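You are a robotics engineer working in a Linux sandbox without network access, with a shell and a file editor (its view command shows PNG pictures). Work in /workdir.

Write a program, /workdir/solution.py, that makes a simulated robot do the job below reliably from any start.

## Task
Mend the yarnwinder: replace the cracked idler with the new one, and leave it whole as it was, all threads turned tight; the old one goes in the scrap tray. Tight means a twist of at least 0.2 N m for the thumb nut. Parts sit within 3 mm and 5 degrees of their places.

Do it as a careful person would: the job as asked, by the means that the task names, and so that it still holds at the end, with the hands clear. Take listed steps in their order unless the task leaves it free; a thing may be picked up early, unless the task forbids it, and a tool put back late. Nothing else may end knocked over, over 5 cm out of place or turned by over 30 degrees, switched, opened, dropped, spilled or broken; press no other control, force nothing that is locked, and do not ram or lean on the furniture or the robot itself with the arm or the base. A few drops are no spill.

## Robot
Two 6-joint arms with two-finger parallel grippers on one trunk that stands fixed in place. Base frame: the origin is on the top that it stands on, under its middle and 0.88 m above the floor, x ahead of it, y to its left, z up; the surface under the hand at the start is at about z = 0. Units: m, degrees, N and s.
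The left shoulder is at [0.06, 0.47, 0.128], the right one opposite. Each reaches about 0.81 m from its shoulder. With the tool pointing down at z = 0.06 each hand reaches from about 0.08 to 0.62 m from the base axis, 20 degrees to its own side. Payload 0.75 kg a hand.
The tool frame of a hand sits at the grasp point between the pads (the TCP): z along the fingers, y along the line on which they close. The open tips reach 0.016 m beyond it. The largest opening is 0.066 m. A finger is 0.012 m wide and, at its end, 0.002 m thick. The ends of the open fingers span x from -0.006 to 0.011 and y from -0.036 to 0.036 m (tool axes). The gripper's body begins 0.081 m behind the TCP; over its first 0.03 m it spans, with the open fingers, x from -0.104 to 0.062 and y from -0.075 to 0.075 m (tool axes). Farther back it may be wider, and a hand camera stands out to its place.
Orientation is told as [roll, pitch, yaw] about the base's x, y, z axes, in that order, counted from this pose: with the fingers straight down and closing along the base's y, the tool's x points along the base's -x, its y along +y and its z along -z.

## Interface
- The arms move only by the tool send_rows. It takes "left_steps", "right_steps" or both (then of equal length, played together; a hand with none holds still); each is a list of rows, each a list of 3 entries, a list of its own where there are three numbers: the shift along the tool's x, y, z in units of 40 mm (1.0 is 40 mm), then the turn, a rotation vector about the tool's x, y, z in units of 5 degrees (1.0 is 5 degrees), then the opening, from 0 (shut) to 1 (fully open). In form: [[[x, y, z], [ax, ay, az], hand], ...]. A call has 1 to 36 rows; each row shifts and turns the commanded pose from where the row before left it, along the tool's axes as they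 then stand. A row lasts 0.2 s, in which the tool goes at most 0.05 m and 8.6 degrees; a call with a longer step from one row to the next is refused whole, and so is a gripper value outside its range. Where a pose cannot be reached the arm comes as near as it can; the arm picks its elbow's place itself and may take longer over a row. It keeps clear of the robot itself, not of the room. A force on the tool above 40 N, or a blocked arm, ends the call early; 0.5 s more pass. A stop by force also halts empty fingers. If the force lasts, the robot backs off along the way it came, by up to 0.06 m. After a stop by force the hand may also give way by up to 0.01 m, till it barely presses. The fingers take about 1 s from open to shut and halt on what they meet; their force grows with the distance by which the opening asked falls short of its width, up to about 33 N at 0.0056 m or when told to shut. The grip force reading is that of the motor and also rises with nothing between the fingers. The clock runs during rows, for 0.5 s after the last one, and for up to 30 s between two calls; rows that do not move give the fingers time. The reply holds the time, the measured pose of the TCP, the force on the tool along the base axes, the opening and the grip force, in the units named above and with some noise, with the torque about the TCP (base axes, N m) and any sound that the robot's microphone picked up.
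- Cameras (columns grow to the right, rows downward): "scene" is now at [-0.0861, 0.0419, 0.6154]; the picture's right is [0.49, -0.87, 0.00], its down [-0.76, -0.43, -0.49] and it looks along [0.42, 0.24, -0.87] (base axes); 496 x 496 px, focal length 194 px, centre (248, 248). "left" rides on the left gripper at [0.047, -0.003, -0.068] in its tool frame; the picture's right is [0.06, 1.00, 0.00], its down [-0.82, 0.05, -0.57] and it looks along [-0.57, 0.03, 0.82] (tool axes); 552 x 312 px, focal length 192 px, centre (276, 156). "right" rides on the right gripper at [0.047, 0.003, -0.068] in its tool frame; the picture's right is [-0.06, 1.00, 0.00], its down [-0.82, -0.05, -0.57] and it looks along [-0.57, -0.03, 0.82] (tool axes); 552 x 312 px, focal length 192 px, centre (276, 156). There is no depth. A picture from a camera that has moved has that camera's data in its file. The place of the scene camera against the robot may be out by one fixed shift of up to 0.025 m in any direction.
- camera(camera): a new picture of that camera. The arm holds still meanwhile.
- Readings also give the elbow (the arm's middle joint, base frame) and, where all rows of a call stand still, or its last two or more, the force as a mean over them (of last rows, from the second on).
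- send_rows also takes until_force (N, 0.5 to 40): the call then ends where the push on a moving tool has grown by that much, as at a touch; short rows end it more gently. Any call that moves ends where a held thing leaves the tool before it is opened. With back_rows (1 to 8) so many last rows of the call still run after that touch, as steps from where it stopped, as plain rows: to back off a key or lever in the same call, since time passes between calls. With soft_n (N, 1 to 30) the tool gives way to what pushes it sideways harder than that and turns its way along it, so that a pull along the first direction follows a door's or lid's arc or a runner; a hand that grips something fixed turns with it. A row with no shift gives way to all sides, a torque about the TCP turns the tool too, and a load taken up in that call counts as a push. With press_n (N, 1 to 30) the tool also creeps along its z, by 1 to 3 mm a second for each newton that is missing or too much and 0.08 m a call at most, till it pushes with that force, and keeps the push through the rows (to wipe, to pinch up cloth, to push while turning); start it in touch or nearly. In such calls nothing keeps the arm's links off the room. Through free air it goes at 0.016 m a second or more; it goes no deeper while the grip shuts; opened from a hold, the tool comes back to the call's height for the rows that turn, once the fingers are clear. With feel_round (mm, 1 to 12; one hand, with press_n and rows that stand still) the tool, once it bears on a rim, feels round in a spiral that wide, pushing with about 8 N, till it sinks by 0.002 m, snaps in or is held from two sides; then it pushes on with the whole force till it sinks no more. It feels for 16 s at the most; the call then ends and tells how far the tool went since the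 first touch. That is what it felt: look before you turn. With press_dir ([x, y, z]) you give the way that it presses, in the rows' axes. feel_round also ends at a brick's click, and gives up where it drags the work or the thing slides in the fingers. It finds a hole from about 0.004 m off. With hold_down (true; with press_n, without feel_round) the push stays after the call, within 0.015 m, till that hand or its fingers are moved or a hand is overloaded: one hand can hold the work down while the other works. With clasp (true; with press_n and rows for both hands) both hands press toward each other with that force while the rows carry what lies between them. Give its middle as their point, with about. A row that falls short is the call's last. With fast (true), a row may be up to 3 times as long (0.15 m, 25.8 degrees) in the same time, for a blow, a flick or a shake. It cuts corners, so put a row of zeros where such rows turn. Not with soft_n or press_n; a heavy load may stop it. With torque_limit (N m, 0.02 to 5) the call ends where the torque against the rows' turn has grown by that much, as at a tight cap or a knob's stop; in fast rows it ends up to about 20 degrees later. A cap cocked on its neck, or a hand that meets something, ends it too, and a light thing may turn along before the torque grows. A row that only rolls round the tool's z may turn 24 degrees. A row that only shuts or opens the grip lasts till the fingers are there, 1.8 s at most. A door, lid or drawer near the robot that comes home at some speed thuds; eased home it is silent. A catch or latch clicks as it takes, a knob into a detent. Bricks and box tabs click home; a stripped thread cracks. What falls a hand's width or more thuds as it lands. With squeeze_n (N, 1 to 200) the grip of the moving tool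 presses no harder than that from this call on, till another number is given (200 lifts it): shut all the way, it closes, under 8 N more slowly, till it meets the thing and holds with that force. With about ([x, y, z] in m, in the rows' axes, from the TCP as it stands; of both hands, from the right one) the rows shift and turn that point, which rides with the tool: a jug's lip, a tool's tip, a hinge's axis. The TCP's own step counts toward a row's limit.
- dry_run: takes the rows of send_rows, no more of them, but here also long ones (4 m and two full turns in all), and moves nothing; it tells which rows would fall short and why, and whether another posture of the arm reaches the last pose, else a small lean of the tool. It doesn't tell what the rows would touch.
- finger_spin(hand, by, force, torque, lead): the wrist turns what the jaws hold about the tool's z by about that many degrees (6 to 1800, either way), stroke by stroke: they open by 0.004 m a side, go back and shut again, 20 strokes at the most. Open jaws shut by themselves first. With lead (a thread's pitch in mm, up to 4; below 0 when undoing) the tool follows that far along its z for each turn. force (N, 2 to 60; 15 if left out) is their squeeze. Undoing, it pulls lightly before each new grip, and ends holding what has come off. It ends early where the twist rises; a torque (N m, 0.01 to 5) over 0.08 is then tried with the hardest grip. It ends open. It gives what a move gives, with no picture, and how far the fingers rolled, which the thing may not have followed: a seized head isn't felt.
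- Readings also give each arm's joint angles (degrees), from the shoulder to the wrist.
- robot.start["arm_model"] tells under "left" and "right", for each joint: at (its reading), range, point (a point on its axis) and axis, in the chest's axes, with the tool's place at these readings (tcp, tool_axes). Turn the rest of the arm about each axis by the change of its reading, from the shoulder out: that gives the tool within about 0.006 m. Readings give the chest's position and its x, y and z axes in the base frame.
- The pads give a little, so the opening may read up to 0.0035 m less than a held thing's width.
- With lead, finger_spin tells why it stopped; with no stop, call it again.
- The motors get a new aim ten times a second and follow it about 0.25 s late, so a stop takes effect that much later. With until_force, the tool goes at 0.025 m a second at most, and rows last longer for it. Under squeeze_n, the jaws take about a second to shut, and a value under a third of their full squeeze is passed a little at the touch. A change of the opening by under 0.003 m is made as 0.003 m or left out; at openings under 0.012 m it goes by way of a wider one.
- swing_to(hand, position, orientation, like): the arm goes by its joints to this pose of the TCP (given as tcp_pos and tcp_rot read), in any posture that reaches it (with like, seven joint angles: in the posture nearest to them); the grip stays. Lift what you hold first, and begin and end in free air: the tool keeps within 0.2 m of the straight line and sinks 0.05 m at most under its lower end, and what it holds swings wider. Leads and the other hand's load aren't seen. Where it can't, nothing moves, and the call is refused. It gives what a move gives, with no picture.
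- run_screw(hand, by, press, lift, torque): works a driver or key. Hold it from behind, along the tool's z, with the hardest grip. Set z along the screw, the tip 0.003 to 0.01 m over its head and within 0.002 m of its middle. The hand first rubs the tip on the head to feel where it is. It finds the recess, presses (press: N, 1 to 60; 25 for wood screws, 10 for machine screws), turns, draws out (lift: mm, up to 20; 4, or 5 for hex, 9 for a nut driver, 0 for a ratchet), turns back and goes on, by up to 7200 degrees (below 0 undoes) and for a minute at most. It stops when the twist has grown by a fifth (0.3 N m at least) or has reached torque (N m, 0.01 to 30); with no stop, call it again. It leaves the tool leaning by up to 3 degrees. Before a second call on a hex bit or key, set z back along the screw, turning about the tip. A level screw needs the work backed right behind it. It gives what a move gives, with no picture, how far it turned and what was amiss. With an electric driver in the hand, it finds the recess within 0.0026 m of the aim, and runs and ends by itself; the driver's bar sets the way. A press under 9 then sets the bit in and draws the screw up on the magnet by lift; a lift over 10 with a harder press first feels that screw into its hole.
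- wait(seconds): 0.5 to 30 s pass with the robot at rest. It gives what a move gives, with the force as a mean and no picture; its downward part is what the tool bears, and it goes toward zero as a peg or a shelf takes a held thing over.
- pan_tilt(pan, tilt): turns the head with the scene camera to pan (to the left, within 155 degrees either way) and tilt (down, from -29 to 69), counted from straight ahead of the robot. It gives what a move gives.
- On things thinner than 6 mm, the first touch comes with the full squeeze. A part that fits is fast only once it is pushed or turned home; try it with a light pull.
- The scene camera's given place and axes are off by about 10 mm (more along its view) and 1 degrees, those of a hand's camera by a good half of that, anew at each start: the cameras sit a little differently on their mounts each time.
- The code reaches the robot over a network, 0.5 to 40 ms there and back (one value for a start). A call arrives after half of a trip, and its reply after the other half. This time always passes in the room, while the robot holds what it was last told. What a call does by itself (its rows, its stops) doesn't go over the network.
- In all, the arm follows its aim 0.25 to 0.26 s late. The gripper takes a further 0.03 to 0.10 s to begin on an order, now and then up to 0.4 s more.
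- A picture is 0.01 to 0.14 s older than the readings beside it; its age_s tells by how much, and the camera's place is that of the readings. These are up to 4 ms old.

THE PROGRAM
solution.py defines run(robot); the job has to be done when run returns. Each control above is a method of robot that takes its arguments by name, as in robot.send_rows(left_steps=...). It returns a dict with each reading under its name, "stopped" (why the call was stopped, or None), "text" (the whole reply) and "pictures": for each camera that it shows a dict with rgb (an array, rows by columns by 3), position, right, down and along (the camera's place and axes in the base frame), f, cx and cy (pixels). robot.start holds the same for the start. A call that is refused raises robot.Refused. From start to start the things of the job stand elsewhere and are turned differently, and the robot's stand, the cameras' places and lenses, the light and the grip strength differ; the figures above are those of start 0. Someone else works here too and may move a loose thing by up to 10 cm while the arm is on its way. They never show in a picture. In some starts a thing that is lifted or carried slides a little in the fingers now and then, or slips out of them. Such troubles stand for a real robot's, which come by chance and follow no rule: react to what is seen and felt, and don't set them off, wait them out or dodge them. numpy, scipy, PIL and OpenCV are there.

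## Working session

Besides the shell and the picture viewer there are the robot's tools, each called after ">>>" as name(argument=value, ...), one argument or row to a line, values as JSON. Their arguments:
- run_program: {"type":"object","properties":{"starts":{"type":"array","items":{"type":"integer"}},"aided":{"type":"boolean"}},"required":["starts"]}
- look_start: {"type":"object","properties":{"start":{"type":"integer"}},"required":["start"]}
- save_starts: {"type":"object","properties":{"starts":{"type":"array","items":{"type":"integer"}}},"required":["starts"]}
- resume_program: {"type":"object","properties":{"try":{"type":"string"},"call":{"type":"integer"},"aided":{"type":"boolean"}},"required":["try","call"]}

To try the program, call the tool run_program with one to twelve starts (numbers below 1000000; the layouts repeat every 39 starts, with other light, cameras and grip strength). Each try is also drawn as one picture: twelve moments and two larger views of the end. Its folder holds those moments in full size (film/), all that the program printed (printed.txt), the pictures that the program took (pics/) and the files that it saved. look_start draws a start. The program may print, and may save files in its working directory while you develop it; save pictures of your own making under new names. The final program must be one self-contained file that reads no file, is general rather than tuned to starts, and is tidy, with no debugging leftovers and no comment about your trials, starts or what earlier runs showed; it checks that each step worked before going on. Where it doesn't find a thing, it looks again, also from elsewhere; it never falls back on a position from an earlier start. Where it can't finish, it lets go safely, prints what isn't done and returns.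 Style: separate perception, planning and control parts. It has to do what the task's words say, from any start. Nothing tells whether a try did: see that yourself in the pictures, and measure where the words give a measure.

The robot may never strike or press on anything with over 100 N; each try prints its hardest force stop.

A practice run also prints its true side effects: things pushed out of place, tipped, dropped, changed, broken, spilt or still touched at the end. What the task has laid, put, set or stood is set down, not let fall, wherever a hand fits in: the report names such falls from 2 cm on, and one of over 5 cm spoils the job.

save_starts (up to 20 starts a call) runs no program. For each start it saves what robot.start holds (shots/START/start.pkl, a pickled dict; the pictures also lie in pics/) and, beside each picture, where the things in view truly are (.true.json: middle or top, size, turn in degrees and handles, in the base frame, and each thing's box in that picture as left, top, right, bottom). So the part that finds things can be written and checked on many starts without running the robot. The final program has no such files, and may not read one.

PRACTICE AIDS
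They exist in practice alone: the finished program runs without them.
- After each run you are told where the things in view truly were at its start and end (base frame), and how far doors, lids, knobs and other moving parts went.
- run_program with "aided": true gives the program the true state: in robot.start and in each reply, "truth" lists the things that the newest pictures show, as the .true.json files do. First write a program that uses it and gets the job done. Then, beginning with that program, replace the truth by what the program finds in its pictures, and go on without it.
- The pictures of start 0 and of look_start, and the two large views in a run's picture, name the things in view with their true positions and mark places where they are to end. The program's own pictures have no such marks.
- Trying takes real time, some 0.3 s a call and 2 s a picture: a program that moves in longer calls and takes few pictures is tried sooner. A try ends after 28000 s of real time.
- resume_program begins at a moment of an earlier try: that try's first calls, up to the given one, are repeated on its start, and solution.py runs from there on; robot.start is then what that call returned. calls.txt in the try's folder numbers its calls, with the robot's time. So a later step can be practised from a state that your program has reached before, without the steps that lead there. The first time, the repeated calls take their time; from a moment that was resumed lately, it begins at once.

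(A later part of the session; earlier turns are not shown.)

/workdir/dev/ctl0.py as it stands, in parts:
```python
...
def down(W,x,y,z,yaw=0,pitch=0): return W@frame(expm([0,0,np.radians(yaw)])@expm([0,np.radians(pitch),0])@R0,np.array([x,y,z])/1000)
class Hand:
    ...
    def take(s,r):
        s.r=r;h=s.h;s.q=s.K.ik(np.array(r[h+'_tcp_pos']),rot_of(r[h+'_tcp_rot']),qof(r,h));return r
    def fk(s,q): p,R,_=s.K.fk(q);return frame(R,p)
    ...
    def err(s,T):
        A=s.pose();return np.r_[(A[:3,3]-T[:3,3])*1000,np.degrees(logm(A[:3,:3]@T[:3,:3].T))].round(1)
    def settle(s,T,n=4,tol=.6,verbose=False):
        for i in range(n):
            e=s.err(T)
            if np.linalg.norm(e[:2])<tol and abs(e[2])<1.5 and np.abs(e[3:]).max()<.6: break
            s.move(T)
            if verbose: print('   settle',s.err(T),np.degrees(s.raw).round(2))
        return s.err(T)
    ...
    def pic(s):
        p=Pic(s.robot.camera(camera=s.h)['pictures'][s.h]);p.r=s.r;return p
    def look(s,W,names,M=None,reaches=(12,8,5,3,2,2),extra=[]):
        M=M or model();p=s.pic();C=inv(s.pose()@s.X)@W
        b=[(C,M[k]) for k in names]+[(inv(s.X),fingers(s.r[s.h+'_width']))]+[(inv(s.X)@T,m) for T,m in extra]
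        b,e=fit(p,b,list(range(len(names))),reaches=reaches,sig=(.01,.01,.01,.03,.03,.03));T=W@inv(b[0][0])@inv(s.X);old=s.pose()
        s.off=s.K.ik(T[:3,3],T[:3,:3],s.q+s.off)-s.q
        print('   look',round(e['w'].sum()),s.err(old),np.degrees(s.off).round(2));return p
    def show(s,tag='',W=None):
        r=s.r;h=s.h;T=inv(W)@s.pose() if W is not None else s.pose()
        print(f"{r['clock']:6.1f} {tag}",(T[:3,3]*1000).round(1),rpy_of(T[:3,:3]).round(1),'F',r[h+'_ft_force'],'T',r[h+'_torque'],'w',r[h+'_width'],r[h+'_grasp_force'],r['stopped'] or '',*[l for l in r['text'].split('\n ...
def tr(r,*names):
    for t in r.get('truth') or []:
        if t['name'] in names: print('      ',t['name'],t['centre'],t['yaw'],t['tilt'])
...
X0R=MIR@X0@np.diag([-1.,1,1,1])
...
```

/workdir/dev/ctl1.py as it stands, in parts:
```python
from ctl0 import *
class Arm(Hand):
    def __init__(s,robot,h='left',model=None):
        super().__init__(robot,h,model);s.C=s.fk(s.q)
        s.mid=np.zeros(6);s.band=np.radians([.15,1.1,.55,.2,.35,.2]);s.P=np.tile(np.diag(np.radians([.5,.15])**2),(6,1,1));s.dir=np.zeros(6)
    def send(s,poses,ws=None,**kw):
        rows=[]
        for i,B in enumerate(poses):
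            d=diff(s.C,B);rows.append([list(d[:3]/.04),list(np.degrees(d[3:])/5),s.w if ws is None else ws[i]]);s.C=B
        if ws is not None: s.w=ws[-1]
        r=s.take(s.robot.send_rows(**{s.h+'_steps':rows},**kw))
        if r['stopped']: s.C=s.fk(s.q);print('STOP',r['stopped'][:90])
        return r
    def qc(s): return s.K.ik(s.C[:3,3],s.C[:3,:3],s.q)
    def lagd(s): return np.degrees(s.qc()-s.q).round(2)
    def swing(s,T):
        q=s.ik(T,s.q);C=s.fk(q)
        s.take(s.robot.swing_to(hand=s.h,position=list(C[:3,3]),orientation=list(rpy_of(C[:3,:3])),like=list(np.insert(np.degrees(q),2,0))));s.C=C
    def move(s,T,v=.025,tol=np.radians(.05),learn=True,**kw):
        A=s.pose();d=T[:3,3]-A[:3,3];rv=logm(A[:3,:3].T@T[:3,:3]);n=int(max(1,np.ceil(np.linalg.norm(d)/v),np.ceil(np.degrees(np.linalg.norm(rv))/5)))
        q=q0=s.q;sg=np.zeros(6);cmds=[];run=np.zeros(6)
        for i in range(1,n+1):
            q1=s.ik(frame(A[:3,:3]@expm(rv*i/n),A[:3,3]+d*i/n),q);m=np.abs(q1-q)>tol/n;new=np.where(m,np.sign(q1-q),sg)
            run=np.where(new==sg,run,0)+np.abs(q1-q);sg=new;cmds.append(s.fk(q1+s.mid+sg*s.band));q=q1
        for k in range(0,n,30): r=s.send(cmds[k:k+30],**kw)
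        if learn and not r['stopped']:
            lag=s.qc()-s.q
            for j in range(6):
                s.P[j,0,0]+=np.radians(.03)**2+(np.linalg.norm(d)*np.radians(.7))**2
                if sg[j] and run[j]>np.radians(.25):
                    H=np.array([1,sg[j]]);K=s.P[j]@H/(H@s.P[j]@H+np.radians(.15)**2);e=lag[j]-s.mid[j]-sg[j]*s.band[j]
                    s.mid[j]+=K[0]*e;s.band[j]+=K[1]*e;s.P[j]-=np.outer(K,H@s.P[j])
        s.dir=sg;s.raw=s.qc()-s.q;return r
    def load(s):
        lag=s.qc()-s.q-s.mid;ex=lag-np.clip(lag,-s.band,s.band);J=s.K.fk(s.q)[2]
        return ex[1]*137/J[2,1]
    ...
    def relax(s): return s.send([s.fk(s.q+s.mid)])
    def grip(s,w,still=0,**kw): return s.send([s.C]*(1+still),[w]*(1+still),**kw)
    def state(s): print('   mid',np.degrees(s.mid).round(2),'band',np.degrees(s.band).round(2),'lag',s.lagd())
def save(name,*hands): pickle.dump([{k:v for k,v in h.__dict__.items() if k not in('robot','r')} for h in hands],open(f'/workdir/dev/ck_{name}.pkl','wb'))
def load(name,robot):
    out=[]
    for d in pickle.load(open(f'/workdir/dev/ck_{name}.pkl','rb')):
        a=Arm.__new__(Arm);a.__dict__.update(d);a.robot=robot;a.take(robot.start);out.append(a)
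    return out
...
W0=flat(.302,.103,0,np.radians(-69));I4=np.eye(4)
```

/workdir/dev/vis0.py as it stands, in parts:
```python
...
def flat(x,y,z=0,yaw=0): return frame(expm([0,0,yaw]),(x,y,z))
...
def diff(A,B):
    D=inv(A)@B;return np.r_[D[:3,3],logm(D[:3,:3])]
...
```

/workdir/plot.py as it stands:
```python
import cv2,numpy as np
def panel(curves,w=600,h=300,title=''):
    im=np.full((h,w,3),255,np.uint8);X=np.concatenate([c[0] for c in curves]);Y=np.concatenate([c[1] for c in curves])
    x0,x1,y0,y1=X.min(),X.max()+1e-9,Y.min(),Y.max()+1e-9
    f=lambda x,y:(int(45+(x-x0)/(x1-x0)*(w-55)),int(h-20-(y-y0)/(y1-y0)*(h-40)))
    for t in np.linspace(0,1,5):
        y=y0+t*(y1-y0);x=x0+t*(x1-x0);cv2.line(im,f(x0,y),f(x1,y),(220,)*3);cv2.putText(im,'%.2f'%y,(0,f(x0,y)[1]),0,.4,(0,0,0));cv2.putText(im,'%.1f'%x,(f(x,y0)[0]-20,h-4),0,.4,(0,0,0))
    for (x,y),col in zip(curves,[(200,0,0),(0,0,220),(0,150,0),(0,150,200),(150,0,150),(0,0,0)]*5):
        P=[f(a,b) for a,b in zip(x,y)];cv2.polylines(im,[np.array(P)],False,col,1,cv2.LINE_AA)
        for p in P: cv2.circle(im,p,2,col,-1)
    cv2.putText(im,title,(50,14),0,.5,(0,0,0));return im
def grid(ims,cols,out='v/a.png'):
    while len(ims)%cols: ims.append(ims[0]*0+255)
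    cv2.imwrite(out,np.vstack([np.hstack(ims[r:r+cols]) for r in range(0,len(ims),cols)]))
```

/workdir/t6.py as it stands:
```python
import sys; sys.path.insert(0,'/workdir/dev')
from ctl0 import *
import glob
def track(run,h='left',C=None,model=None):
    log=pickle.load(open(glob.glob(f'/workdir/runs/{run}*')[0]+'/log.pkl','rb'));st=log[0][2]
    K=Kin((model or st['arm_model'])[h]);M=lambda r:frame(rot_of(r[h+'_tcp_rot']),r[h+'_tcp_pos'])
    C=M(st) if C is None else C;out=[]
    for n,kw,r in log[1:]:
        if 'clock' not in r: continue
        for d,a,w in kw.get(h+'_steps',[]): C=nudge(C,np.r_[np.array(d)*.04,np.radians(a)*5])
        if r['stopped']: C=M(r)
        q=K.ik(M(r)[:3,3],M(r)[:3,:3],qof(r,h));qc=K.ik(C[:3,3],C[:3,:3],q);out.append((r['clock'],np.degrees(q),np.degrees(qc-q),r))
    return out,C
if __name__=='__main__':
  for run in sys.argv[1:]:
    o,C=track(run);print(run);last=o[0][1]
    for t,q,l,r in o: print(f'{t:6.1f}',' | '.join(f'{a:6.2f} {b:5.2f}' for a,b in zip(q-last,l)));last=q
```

```bash
cd /workdir && cat > t7.py <<'E'
from t6 import *
from plot import *
o,C=track('008');o=o[3:143]
q=np.array([x[1] for x in o]);l=np.array([x[2] for x in o]);c=q+l;t=np.arange(len(o))
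K=Kin(pickle.load(open('shots/0/start.pkl','rb'))['arm_model']['left'])
tau=np.array([K.fk(np.radians(x[1]))[2].T@np.r_[x[3]['left_ft_force'],x[3]['left_torque']] for x in o])
raw=np.array([np.degrees(qof(x[3])) for x in o])
ims=[]
for j in range(6): ims+=[panel([(t,c[:,j]-np.mean(l[:,j])),(t,q[:,j]),(t,raw[:,j]+np.mean(q[:,j]-raw[:,j]))],w=900,h=240,title=f'J{j+1}'),panel([(t,l[:,j]-l[:,j].mean()),(t,tau[:,j]/[.75,2.4,2,.18,.65,.18][j])],w=700,h=240)]
grid(ims,1);cv2.imwrite('v/a.png',np.vstack([np.hstack(ims[i:i+2]) for i in range(0,12,2)])) if 0 else None
E
sed -i 's/^grid(ims,1);.*/cv2.imwrite("v\/a.png",np.vstack([np.hstack(ims[i:i+2]) for i in range(0,12,2)]))/' t7.py; python3 t7.py
```

```text
(no output)
```

View /workdir/v/a.png

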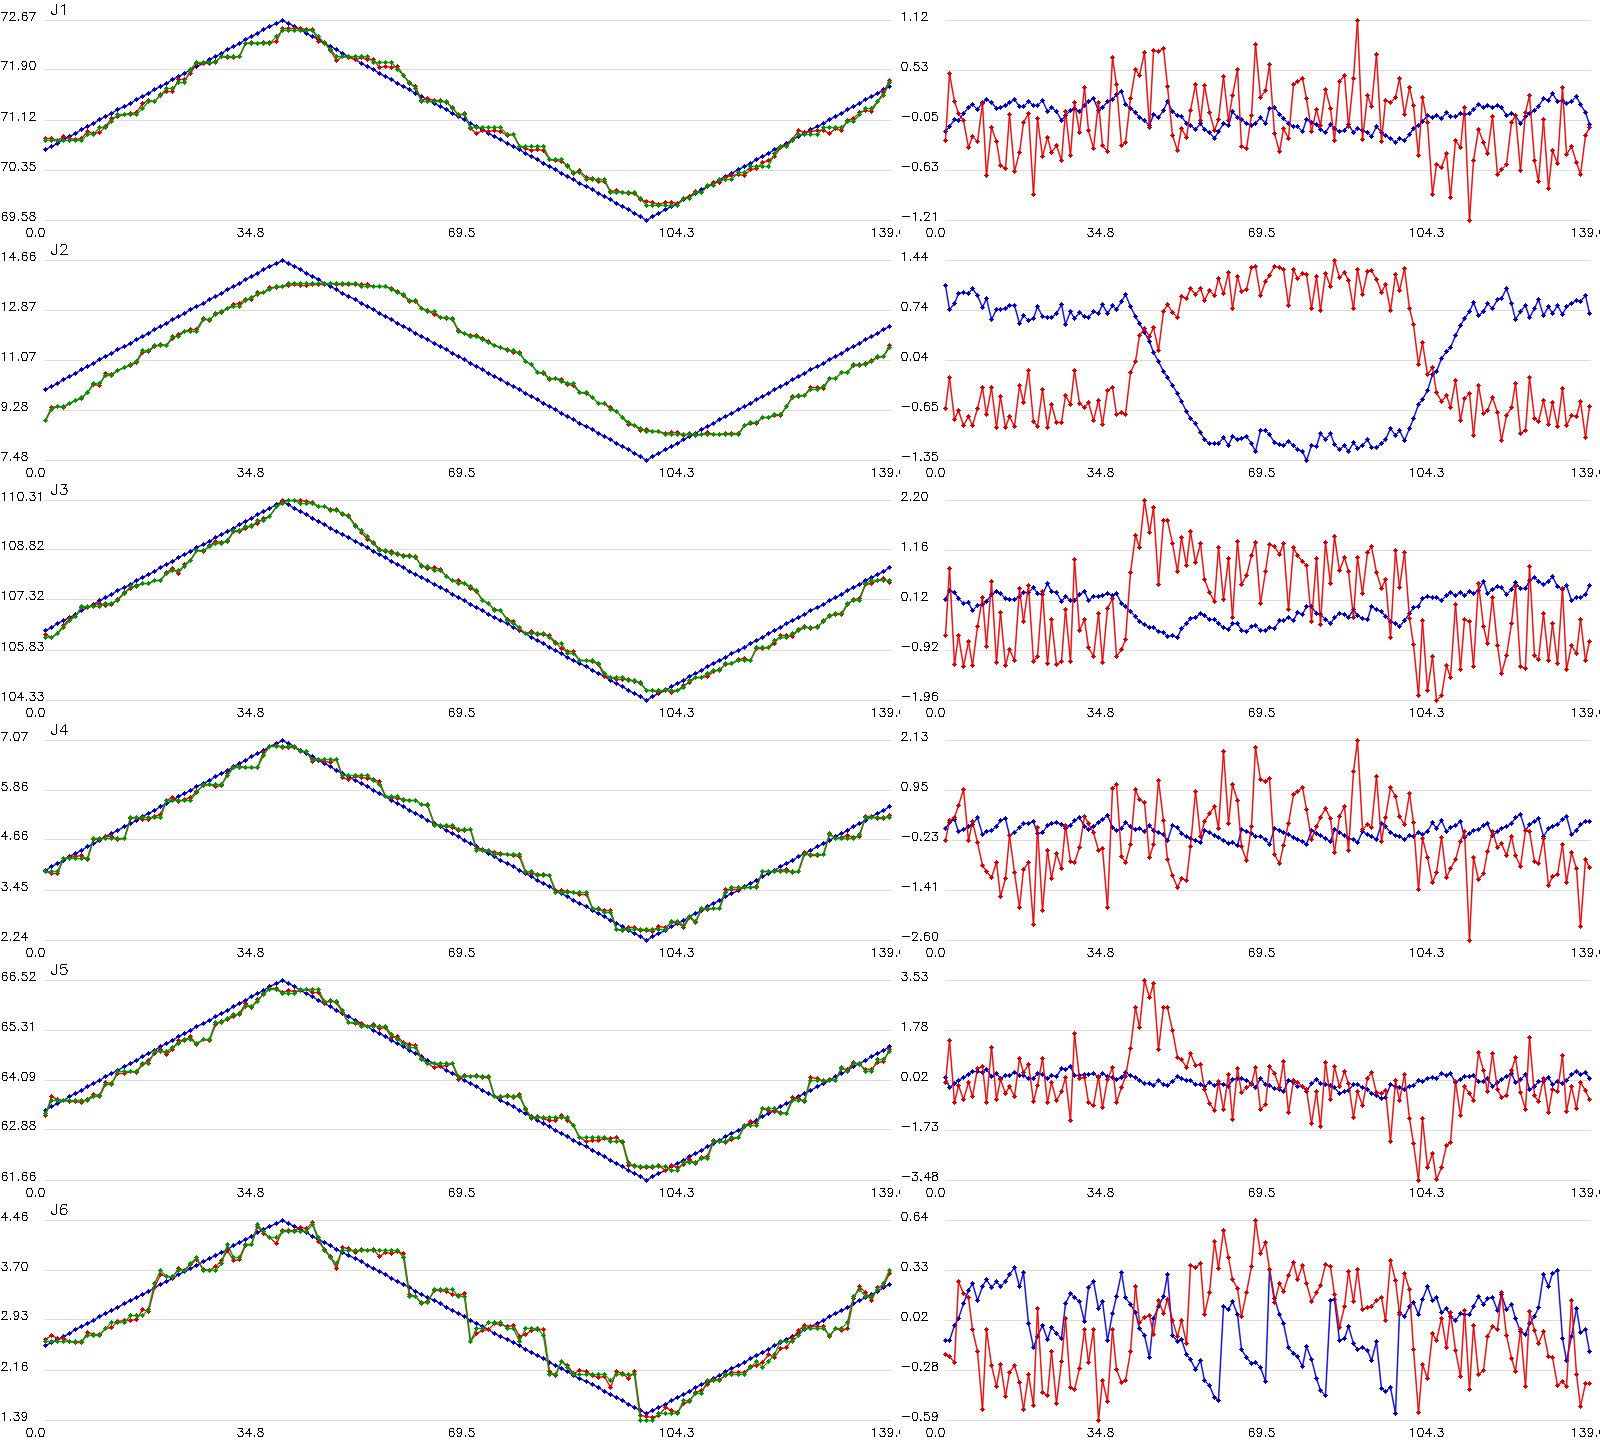

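```bash
cd /workdir && cat > t8.py <<'E'
from t6 import *
from plot import *
o,C=track('008');o=o[3:143]
q=np.array([x[1] for x in o]);l=np.array([x[2] for x in o]);t=np.arange(len(o))
K=Kin(pickle.load(open('shots/0/start.pkl','rb'))['arm_model']['left'])
m=slice(60,100);L=l[m]-l[m].mean(0);print(np.corrcoef(L.T).round(2));print(L.std(0))
D=np.diff(L,axis=0);print(np.corrcoef(D.T).round(2));print(D.std(0))
E=[]
for x in o:
    p,R,J=K.fk(np.radians(x[1]));u=p[:2]-[.06,.47];u/=np.linalg.norm(u);B=np.array([[u[0],u[1],0],[-u[1],u[0],0],[0,0,1]]);e=J@np.radians(x[2]);E.append(np.r_[B@e[:3]*1000,np.degrees(B@e[3:])])
print((np.kron(np.eye(2),B)@J*np.r_[[17.45]*3,[1]*3][:,None]).round(2))
E=np.array(E);print(E[m].std(0))
grid([panel([(t,E[:,j])],w=800,h=260,title='rad tan z rrad rtan rz'.split()[j]) for j in range(6)],2)
E
python3 t8.py
```

```text
[[ 1.   -0.03 -0.34 -0.14  0.34  0.53]
 [-0.03  1.   -0.6   0.05  0.41 -0.03]
 [-0.34 -0.6   1.    0.04 -0.47 -0.26]
 [-0.14  0.05  0.04  1.   -0.29 -0.31]
 [ 0.34  0.41 -0.47 -0.29  1.    0.03]
 [ 0.53 -0.03 -0.26 -0.31  0.03  1.  ]]
[0.0936 0.0958 0.1465 0.1214 0.1758 0.1977]
[[ 1.    0.03 -0.04 -0.14  0.06  0.65]
 [ 0.03  1.   -0.3   0.08  0.6   0.06]
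 [-0.04 -0.3   1.   -0.11 -0.2  -0.04]
 [-0.14  0.08 -0.11  1.   -0.03 -0.29]
 [ 0.06  0.6  -0.2  -0.03  1.   -0.03]
 [ 0.65  0.06 -0.04 -0.29 -0.03  1.  ]]
[0.0678 0.1032 0.0995 0.1447 0.1551 0.2022]
[[-0.   -1.11 -6.03  0.28 -3.46  0.  ]
 [-6.38 -0.05 -0.27 -3.13 -0.29  0.  ]
 [ 0.   -6.38 -4.31  0.25  0.26 -0.  ]
 [ 0.   -0.05 -0.05 -0.87 -0.09  0.07]
 [ 0.    1.    1.   -0.04  0.99  0.09]
 [-1.    0.    0.    0.49 -0.08  0.99]]
[1.0152 0.6734 0.4738 0.1111 0.1814 0.1612]
```

View /workdir/v/a.png

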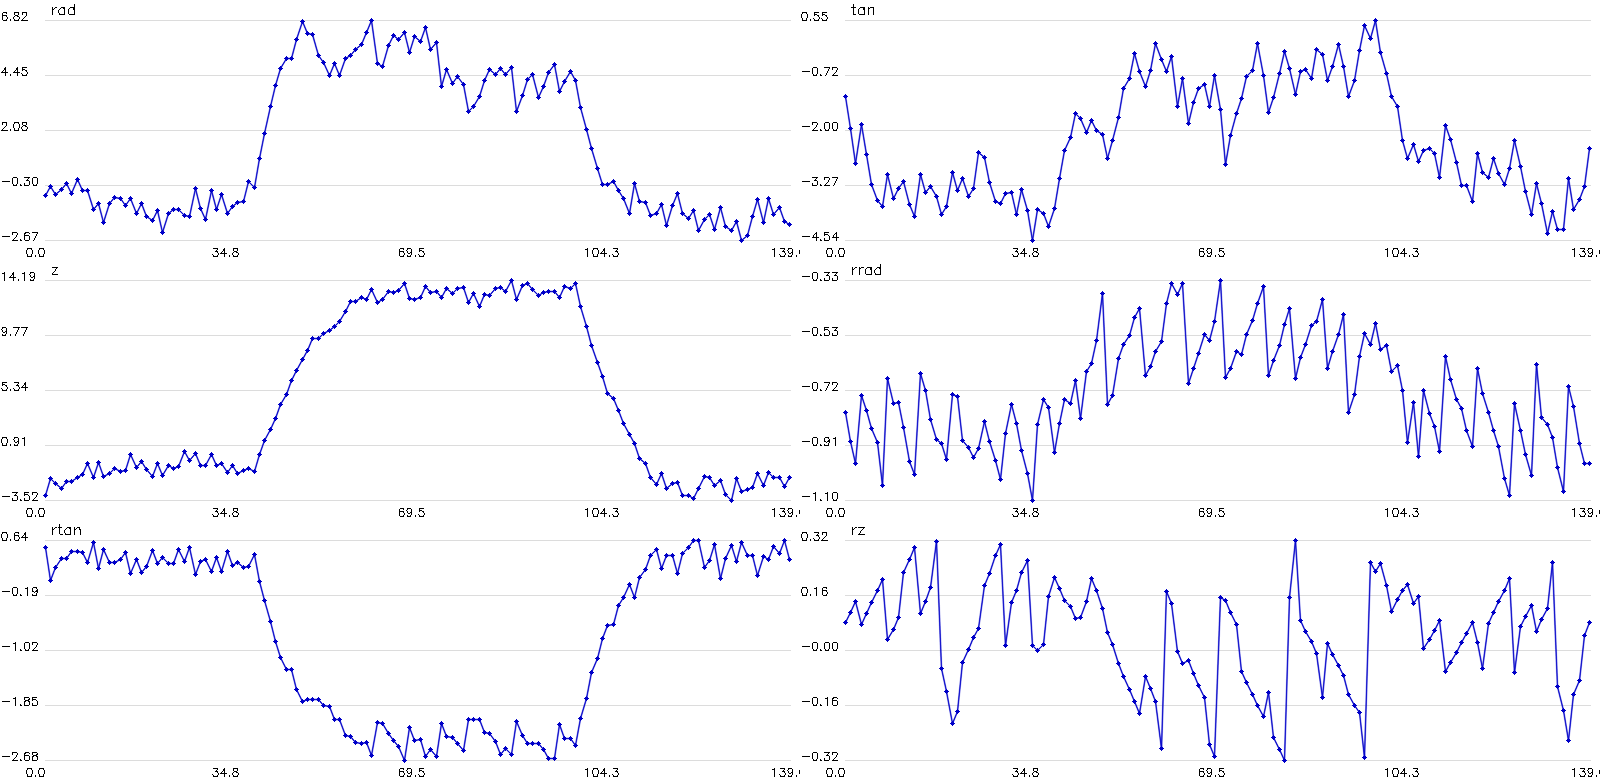

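```bash
cd /workdir && python3 - <<'E'
s=open('dev/ctl1.py').read()
a=s.index("                    H=np.array([1,sg[j]])");b=s.index("        s.dir=sg")
s=s[:a]+"""                    e=lag[j]-s.mid[j]-sg[j]*s.band[j]
                    if j in (1,2): s.mid[j]+=.6*np.clip(e,-.008,.008)
"""+s[b:]
s=s.replace("s.band=np.radians([.15,1.1,.55,.2,.35,.2])","s.band=BAND1.copy()").replace("class Arm","BAND1=np.radians([.13,.95,.42,.12,.2,.1])\nclass Arm")
open('dev/ctl1.py','w').write(s)
E
cat > solution.py <<'E'
import sys; sys.path.insert(0,'/workdir/dev')
from ctl1 import *
@wrap
def run(robot):
    a,=load('c',robot);W=W0@flat(-.001,0);ALL=['base','cover','crank','cone'];a.band=BAND1;a.mid=np.radians([0,-1.1,-.25,0,-.05,0])
    a.look(W,ALL)
    T=down(W,0,0,62);a.move(T,v=.01);print(a.settle(T,tol=.8));a.look(W,ALL);a.grip(0,3);a.show('shut',W)
    for z in range(66,118,4):
        T=down(W,0,0,z);a.move(T,v=.002);print(z,a.err(T),a.lagd(),np.degrees(a.mid[1:3]).round(2))
        if z%12==2: tr(robot.camera(camera='left'),'yarnwinder base','wheel cover')
    a.move(down(W,0,0,150));a.state()
    tr(robot.camera(camera='left'),'yarnwinder base','winding cone','wheel cover','winder crank','drive wheel')
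    b=Arm(robot,'right',pickle.load(open('/workdir/shots/0/start.pkl','rb'))['arm_model']);b.X=X0R;b.off=np.radians([-1.12,-0.39,0.13,1.91,0.68,-5.33])
    b.swing(down(I4,150,-200,200,60,-20));b.move(down(I4,170,-50,100,50,-35));b.pic();b.move(down(I4,200,-10,60,45,-40));b.pic()
    save('d',a,b);print('calls',len(robot.log)-1)
E
```

```text
(no output)
```

>>> resume_program(
  try="015_start0",
  call=55,
  aided=true,
)

```text
start 0: the program ran to its end; ended at 257 s after 29 calls; force stops 0; side effects: mend cover is still touched; picture: runs/016_start0/film.png
truly, at the start (base frame, m): yarnwinder base middle [0.306, 0.093, 0.059], turned -69.0 degrees; drive wheel middle [0.282, 0.155, 0.043], turned -69.0 degrees; new idler middle [0.215, 0.28, 0.008], turned -80.0 degrees; wheel cover middle [0.3, 0.108, 0.051], turned -69.0 degrees; thumb nut middle [0.302, 0.103, 0.062], turned -69.0 degrees; winder crank middle [0.274, 0.176, 0.087], turned -69.0 degrees; winding cone middle [0.319, 0.06, 0.099], turned -69.0 degrees; cracked idler middle [0.302, 0.103, 0.035], turned -69.0 degrees; scrap tray top [0.348, 0.327, 0.004], turned -82.0 degrees; scrap tray middle [0.348, 0.327, 0.014], turned -82.0 degrees; bag sealer plug middle [0.393, -0.57, 0.085], turned -90.0 degrees; stapler arm middle [0.25, 0.499, 0.041], turned to -0.0 degrees (shut 0.0, open 9.0); paste pot middle [0.51, 0.4, 0.015], turned -90.0 degrees; stapler middle [0.25, 0.5, 0.016], turned -90.0 degrees; mount board card middle [0.45, 0.52, 0.002], turned -90.0 degrees; kitchen scale tare button middle [0.214, -0.425, 0.019], slid to -0.0 (shut 0.0, open 0.002)
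truly, at the end (base frame, m): yarnwinder base middle [0.306, 0.094, 0.059], turned -69.0 degrees; drive wheel middle [0.284, 0.152, 0.132], turned -69.0 degrees; spindle wheel middle [0.32, 0.057, 0.133], turned -69.0 degrees; new idler middle [0.215, 0.28, 0.008], turned -80.0 degrees; wheel cover middle [0.301, 0.106, 0.142], turned -69.0 degrees; thumb nut middle [0.154, 0.182, 0.007], turned 81.0 degrees; winder crank middle [0.275, 0.174, 0.176], turned -69.0 degrees; winding cone middle [0.32, 0.058, 0.189], turned -69.0 degrees; cracked idler middle [0.302, 0.103, 0.035], turned -69.0 degrees; scrap tray top [0.348, 0.327, 0.004], turned -82.0 degrees; carded fat quarter middle [0.25, -0.14, 0.008], turned 0.0 degrees; yarnwinder leaflet middle [0.53, 0.145, 0.133], turned -90.0 degrees; rolled tape measure middle [0.39, -0.15, 0.009], turned 90.0 degrees; scrap tray middle [0.348, 0.327, 0.014], turned -82.0 degrees; button blank middle [0.566, -0.103, 0.009], turned 90.0 degrees; kitchen scale middle [0.3, -0.37, 0.009], turned -90.0 degrees
truly, parts that move: stapler arm turns from 0 (shut) to 9 (open) degrees: -0 at the start, -0 to -0 on the way, -0 at the end; kitchen scale tare button slides from 0 (shut) to 2 (open) mm: -0 at the start, -0 to -0 on the way, -0 at the end
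   look 205 [-0.2  0.8 -0.4 -0.1 -0.   0. ] [ 0.71  0.45 -0.42 -3.78  1.62  0.3 ]
[-0.1 -0.4 -0.3 -0.   0.1  0.1]
   look 159 [ 0.   0.8 -0.9  0.3 -0.3 -0. ] [ 0.83  0.48 -0.28 -4.24  1.57  0.59]
 235.1 shut [ 0.   0.3 60.9] [0.6 0.2 0.1] F [-4.1, 6.8, 1.9] T [0.19, 0.12, -0.05] w 0.0534 33.0 
66 [-0.5  0.1 -4.   0.2  0.2  0.2] [-0.15 -2.39 -0.96  0.06  0.51 -0.3 ] [-1.28 -0.46]
70 [ 0.5  0.2 -4.6  0.5  0.2  0.2] [ 0.01 -2.9  -0.77  0.02  0.2  -0.32] [-1.56 -0.4 ]
74 [ 0.   0.8 -5.4  0.6  0.3  0.2] [ 0.03 -3.18 -0.87  0.19  0.24 -0.32] [-1.83 -0.43]
       yarnwinder base [0.306, 0.094, 0.059] -69.0 0
       wheel cover [0.3, 0.109, 0.058] -69.0 1
78 [-0.   1.  -2.   0.2  0.2  0.2] [ 0.11 -2.94 -1.    0.02  0.19 -0.11] [-1.93 -0.52]
82 [ 0.9  0.3  0.3 -0.  -0.1  0.2] [ 0.21 -2.86 -0.91 -0.05  0.16 -0.16] [-1.92 -0.5 ]
86 [ 0.2  0.3 -0.6  0.1  0.  -0. ] [ 0.18 -2.93 -0.95  0.12  0.16 -0.01] [-1.92 -0.52]
       yarnwinder base [0.306, 0.094, 0.059] -69.0 0
       wheel cover [0.3, 0.108, 0.075] -69.0 1
90 [ 0.2  1.1 -0.2  0.3 -0.   0.3] [ 0.03 -2.87 -0.97  0.18 -0.03 -0.25] [-1.92 -0.54]
94 [ 0.1  0.7 -0.1 -0.1 -0.  -0.3] [ 0.08 -2.71 -1.22  0.1   0.35  0.25] [-1.83 -0.69]
98 [ 1.1 -0.3 -0.7 -0.2 -0.1 -0.2] [ 0.23 -2.85 -1.13 -0.03  0.45  0.44] [-1.83 -0.71]
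       yarnwinder base [0.306, 0.094, 0.059] -69.0 0
       wheel cover [0.301, 0.107, 0.086] -70.0 1
102 [ 1.  -0.1 -1.  -0.1  0.  -0.2] [ 0.27 -2.91 -1.13 -0.09  0.36  0.45] [-1.91 -0.71]
106 [ 1.  -0.3 -0.1 -0.1  0.  -0.2] [ 0.25 -2.96 -0.98 -0.19  0.19  0.46] [-1.97 -0.62]
110 [ 0.6  0.3  0.9 -0.1 -0.  -0.2] [ 0.24 -2.83 -0.99 -0.17  0.09  0.39] [-1.92 -0.59]
       yarnwinder base [0.306, 0.094, 0.059] -69.0 0
       wheel cover [0.3, 0.108, 0.1] -70.0 1
114 [ 0.7  0.3  0.1 -0.2 -0.  -0.1] [ 0.26 -2.77 -1.13 -0.18  0.35  0.38] [-1.92 -0.66]
   mid [ 0.   -1.97 -0.64  0.   -0.05  0.  ] band [0.13 0.95 0.42 0.12 0.2  0.1 ] lag [ 0.22 -2.95 -1.04  0.06  0.31 -0.17]
       yarnwinder base [0.306, 0.094, 0.059] -69.0 0
       wheel cover [0.301, 0.107, 0.139] -69.0 1
       winder crank [0.275, 0.175, 0.173] -69.0 1
       winding cone [0.32, 0.059, 0.186] -69.0 1
calls 29
```

```bash
cd /workdir && ls runs/016_start0/pics; python3 mont.py 016 -r 1 -s 1.4 -c 2 -o v/a.png
```

```text
078_left.json
078_left.png
079_left.json
079_left.png
083_left.json
083_left.png
088_left.json
088_left.png
092_left.json
092_left.png
097_left.json
097_left.png
101_left.json
101_left.png
104_left.json
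104_left.png
107_right.json
107_right.png
109_right.json
109_right.png
```

View /workdir/v/a.png

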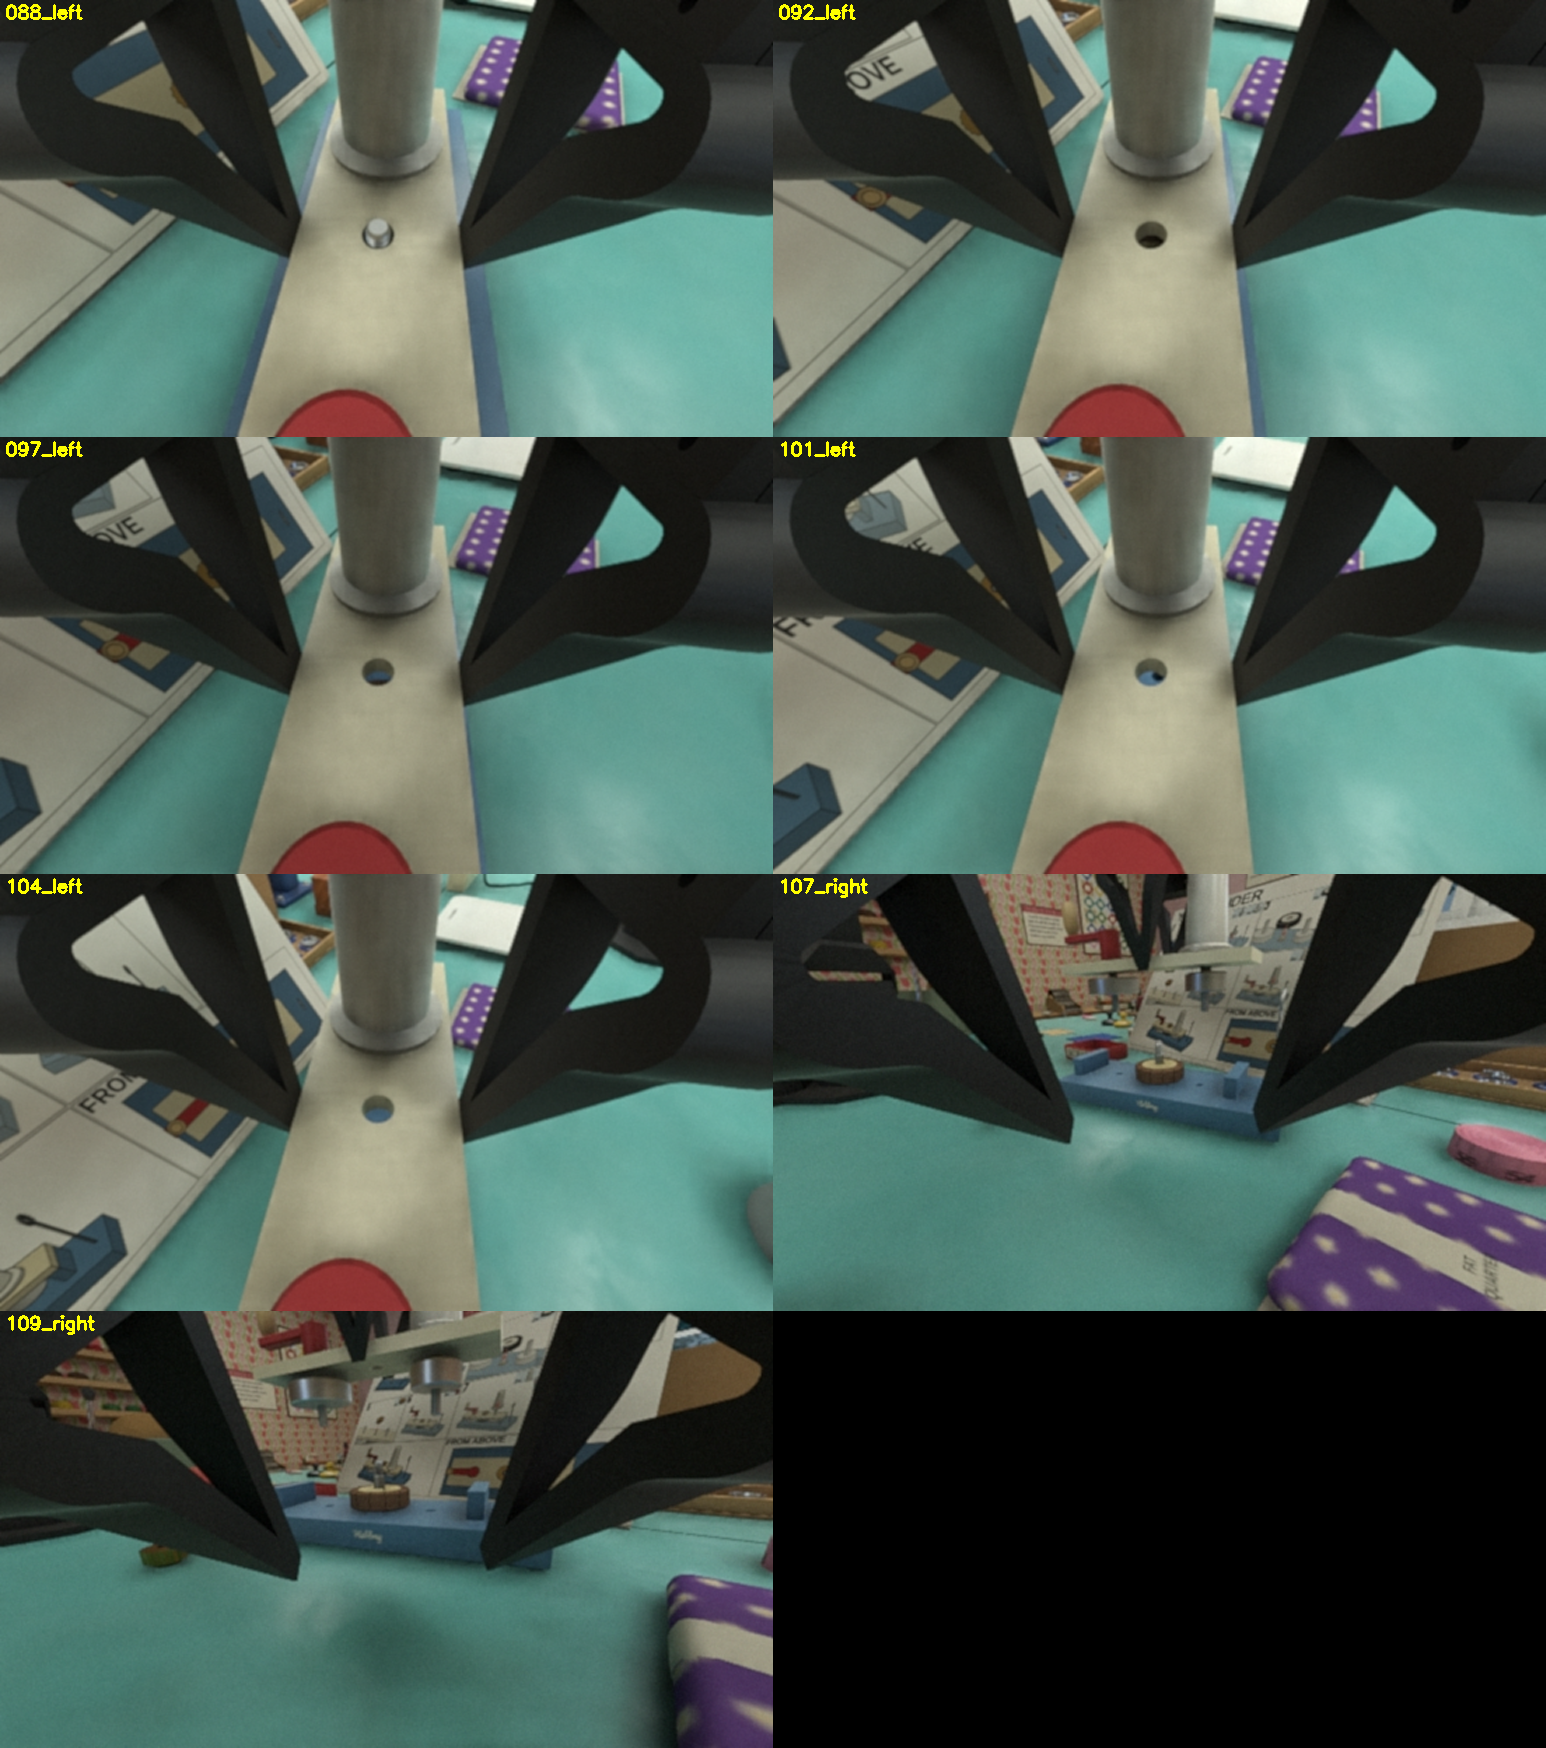

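```bash
cd /workdir && python3 mont.py 016 109 -r 1 -s 7 -c 1 --crop 150,130,380,312 -o v/a.png
```

```text
(no output)
```

View /workdir/v/a.png

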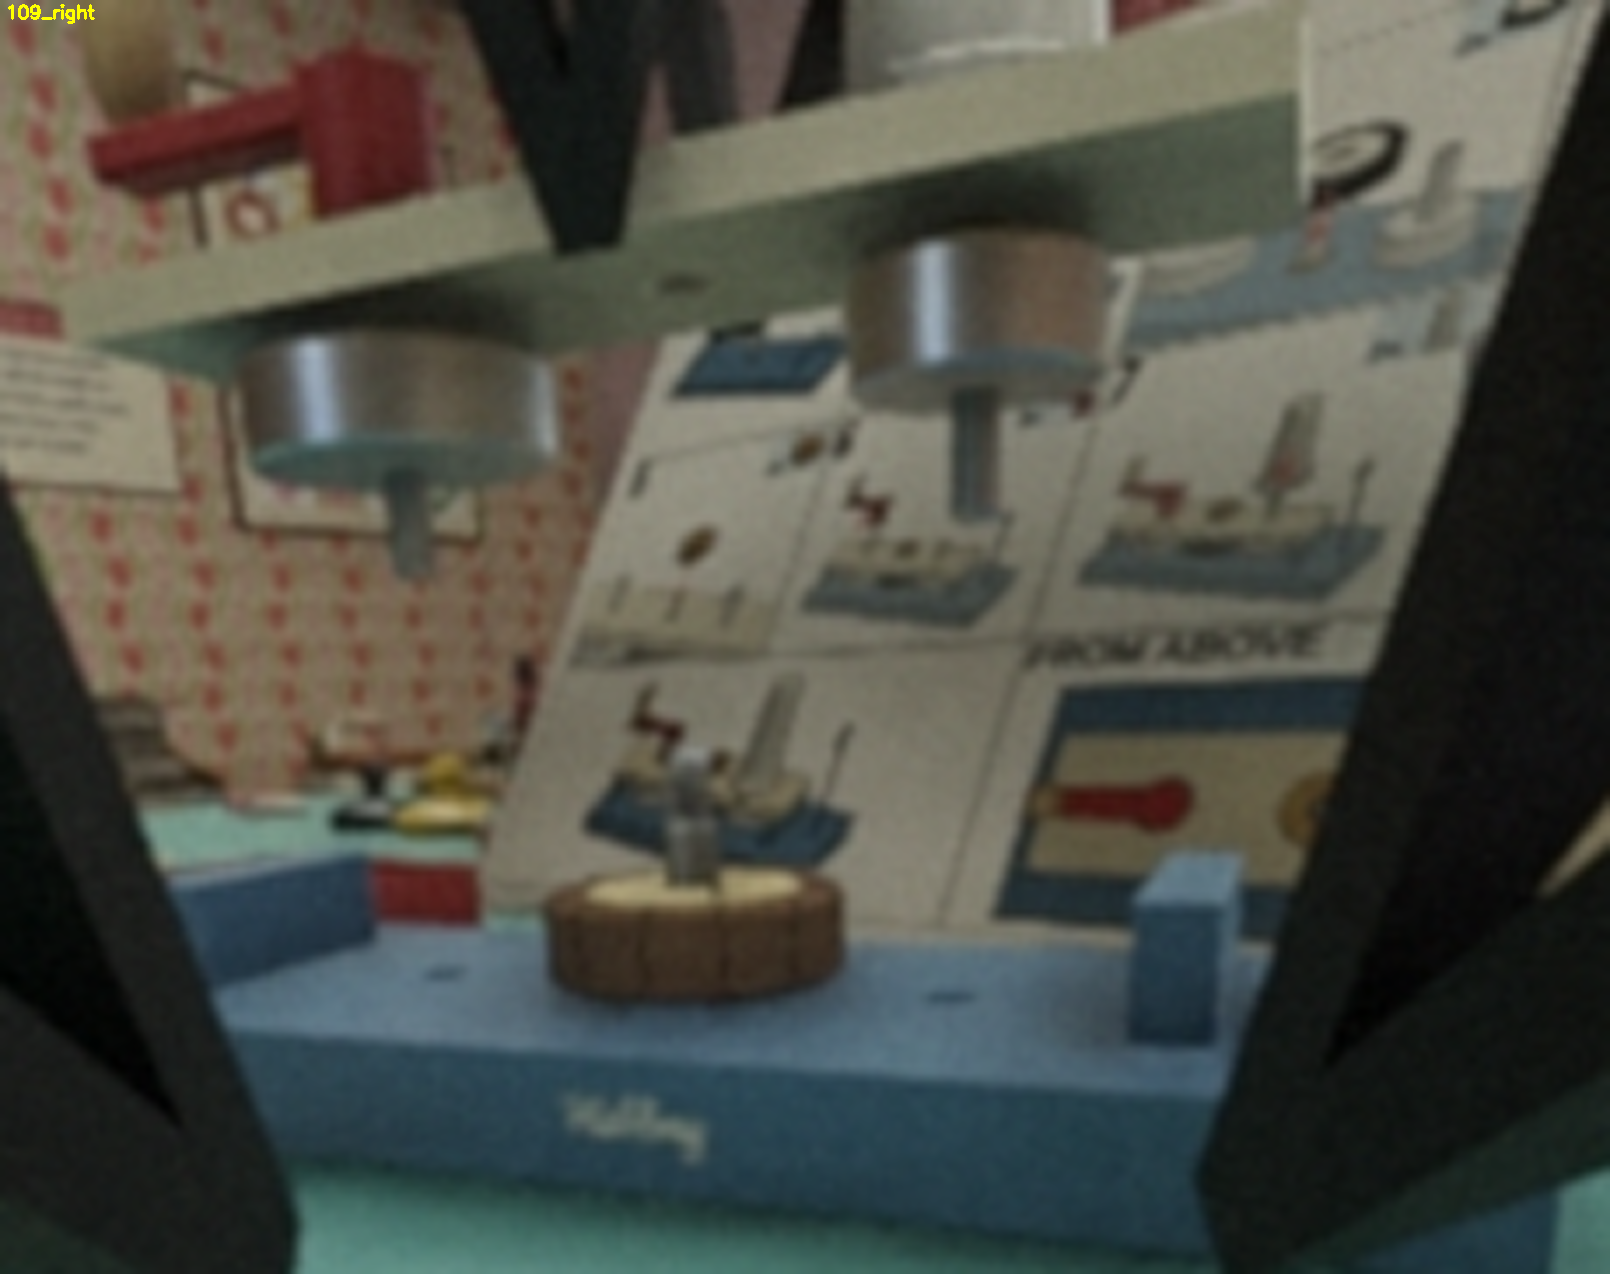

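```bash
cd /workdir && cat > solution.py <<'E'
import sys; sys.path.insert(0,'/workdir/dev')
from ctl1 import *
@wrap
def run(robot):
    a,b=load('d',robot);W=W0@flat(-.001,0)
    b.move(down(I4,215,30,45,40,-50));a.take(b.r)
    a.move(down(W,0,0,110));a.move(down(W,0,0,90),v=.005)
    for dx,dy,dyaw in [(0,0,0),(1,0,0),(-1,0,0),(0,1,0),(0,-1,0),(0,0,1.2),(2,0,0),(0,-2,0)]:
        P=lambda z:down(W,dx,dy,z,dyaw)
        a.move(P(86),v=.002);a.settle(P(86),tol=.5);out=[]
        for z in (82,79,76,73,70,67):
            a.move(P(z),v=.001,learn=False);e=a.err(P(z));out.append(f'{z}:{e[0]:.1f},{e[1]:.1f},{e[2]:.1f}')
            if e[2]>4: break
        print((dx,dy,dyaw),*out);r=robot.camera(camera='right');print('    ',[(t['name'][:5],t['centre'],t['yaw'],t['tilt']) for t in r['truth'] if t['name'] in('yarnwinder base','drive wheel','spindle wheel')])
        a.move(P(90),v=.002,learn=False)
E
```

```text
(no output)
```

>>> resume_program(
  try="016_start0",
  call=84,
  aided=true,
)

```text
start 0: the program ran to its end; ended at 357 s after 88 calls; force stops 0; side effects: mend cover is still touched; picture: runs/017_start0/film.png
truly, at the start (base frame, m): yarnwinder base middle [0.306, 0.093, 0.059], turned -69.0 degrees; drive wheel middle [0.282, 0.155, 0.043], turned -69.0 degrees; new idler middle [0.215, 0.28, 0.008], turned -80.0 degrees; wheel cover middle [0.3, 0.108, 0.051], turned -69.0 degrees; thumb nut middle [0.302, 0.103, 0.062], turned -69.0 degrees; winder crank middle [0.274, 0.176, 0.087], turned -69.0 degrees; winding cone middle [0.319, 0.06, 0.099], turned -69.0 degrees; cracked idler middle [0.302, 0.103, 0.035], turned -69.0 degrees; scrap tray top [0.348, 0.327, 0.004], turned -82.0 degrees; scrap tray middle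 [0.348, 0.327, 0.014], turned -82.0 degrees; bag sealer plug middle [0.393, -0.57, 0.085], turned -90.0 degrees; stapler arm middle [0.25, 0.499, 0.041], turned to -0.0 degrees (shut 0.0, open 9.0); paste pot middle [0.51, 0.4, 0.015], turned -90.0 degrees; stapler middle [0.25, 0.5, 0.016], turned -90.0 degrees; mount board card middle [0.45, 0.52, 0.002], turned -90.0 degrees; kitchen scale tare button middle [0.214, -0.425, 0.019], slid to -0.0 (shut 0.0, open 0.002)
truly, at the end (base frame, m): yarnwinder base middle [0.306, 0.094, 0.059], turned -69.0 degrees; drive wheel middle [0.283, 0.152, 0.068], turned -62.0 degrees; spindle wheel middle [0.318, 0.057, 0.073], turned -70.0 degrees; new idler middle [0.215, 0.28, 0.008], turned -80.0 degrees; wheel cover middle [0.3, 0.106, 0.08], turned -69.0 degrees; thumb nut middle [0.154, 0.182, 0.007], turned 81.0 degrees; winder crank middle [0.272, 0.174, 0.111], turned -62.0 degrees; winding cone middle [0.317, 0.06, 0.129], turned -70.0 degrees; cracked idler middle [0.302, 0.103, 0.035], turned -69.0 degrees; scrap tray top [0.348, 0.327, 0.004], turned -82.0 degrees; carded fat quarter middle [0.25, -0.14, 0.008], turned 0.0 degrees; yarnwinder leaflet middle [0.53, 0.145, 0.133], turned -90.0 degrees; scrap tray middle [0.348, 0.327, 0.014], turned -82.0 degrees; rolled tape measure middle [0.39, -0.15, 0.009], turned 90.0 degrees; button blank middle [0.566, -0.103, 0.009], turned 90.0 degrees; button blank middle [0.566, -0.15, 0.009], turned 90.0 degrees
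truly, parts that move: stapler arm turns from 0 (shut) to 9 (open) degrees: -0 at the start, -0 to -0 on the way, -0 at the end; kitchen scale tare button slides from 0 (shut) to 2 (open) mm: -0 at the start, -0 to -0 on the way, -0 at the end
(0, 0, 0) 82:1.1,-1.1,2.1 79:0.9,-1.4,2.7 76:1.1,-1.0,3.2 73:0.9,-0.9,4.2
     [('yarnw', [0.306, 0.094, 0.059], -69.0, 0), ('drive', [0.283, 0.153, 0.059], -69.0, 1), ('spind', [0.32, 0.059, 0.059], -69.0, 2)]
(1, 0, 0) 82:1.6,-1.3,1.8 79:1.7,-1.3,3.1 76:2.0,-2.1,5.7
     [('yarnw', [0.306, 0.094, 0.059], -69.0, 0), ('drive', [0.284, 0.151, 0.061], -69.0, 1), ('spind', [0.321, 0.056, 0.063], -69.0, 1)]
(-1, 0, 0) 82:0.7,-0.4,3.7 79:0.0,0.5,3.5 76:1.0,-1.1,5.6
     [('yarnw', [0.306, 0.094, 0.059], -69.0, 0), ('drive', [0.283, 0.153, 0.06], -69.0, 1), ('spind', [0.319, 0.059, 0.063], -69.0, 1)]
(0, 1, 0) 82:-0.7,0.8,0.3 79:-0.6,1.4,1.0 76:-0.2,0.8,1.1 73:-0.5,0.8,1.1 70:-0.8,1.3,0.7 67:-0.6,0.5,1.6
     [('yarnw', [0.306, 0.094, 0.059], -69.0, 0), ('drive', [0.283, 0.155, 0.049], -67.0, 1), ('spind', [0.319, 0.06, 0.049], -69.0, 1)]
(0, -1, 0) 82:0.2,1.1,0.6 79:0.2,1.3,2.2 76:-0.3,1.2,3.2 73:0.1,1.0,4.1
     [('yarnw', [0.306, 0.094, 0.059], -69.0, 0), ('drive', [0.282, 0.155, 0.059], -66.0, 2), ('spind', [0.318, 0.059, 0.059], -69.0, 2)]
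(0, 0, 1.2) 82:-0.8,0.8,0.2 79:0.4,1.5,0.2 76:0.6,0.7,2.7 73:-0.5,1.2,1.8 70:1.0,0.4,3.1 67:0.7,0.5,4.5
     [('yarnw', [0.306, 0.094, 0.059], -69.0, 0), ('drive', [0.283, 0.154, 0.05], -64.0, 0), ('spind', [0.32, 0.061, 0.059], -68.0, 2)]
(2, 0, 0) 82:-0.1,1.5,0.6 79:-0.7,2.2,-0.7 76:0.1,1.1,2.1 73:0.1,1.1,4.8
     [('yarnw', [0.306, 0.094, 0.059], -69.0, 0), ('drive', [0.283, 0.153, 0.056], -62.0, 2), ('spind', [0.319, 0.058, 0.06], -70.0, 2)]
(0, -2, 0) 82:2.7,-0.2,2.8 79:3.9,-1.3,4.5
     [('yarnw', [0.306, 0.094, 0.059], -69.0, 0), ('drive', [0.285, 0.151, 0.061], -62.0, 3), ('spind', [0.32, 0.057, 0.066], -70.0, 3)]
```

```bash
cd /workdir && cat > solution.py <<'E'
import sys; sys.path.insert(0,'/workdir/dev')
from ctl1 import *
@wrap
def run(robot):
    a,b=load('d',robot);W=W0@flat(-.001,0)
    a.move(down(W,0,0,125));a.relax();c=a.qc();rec=[]
    for j,u in enumerate([.05,.15,.1,.08,.08,.08]):
        for s in [1]*16+[-1]*24+[1]*8:
            c[j]+=np.radians(u*s);a.send([a.fk(c)]);rec.append(np.degrees(np.r_[c,a.q,qof(a.r)]))
    np.save('rec.npy',rec)
E
```

```text
(no output)
```

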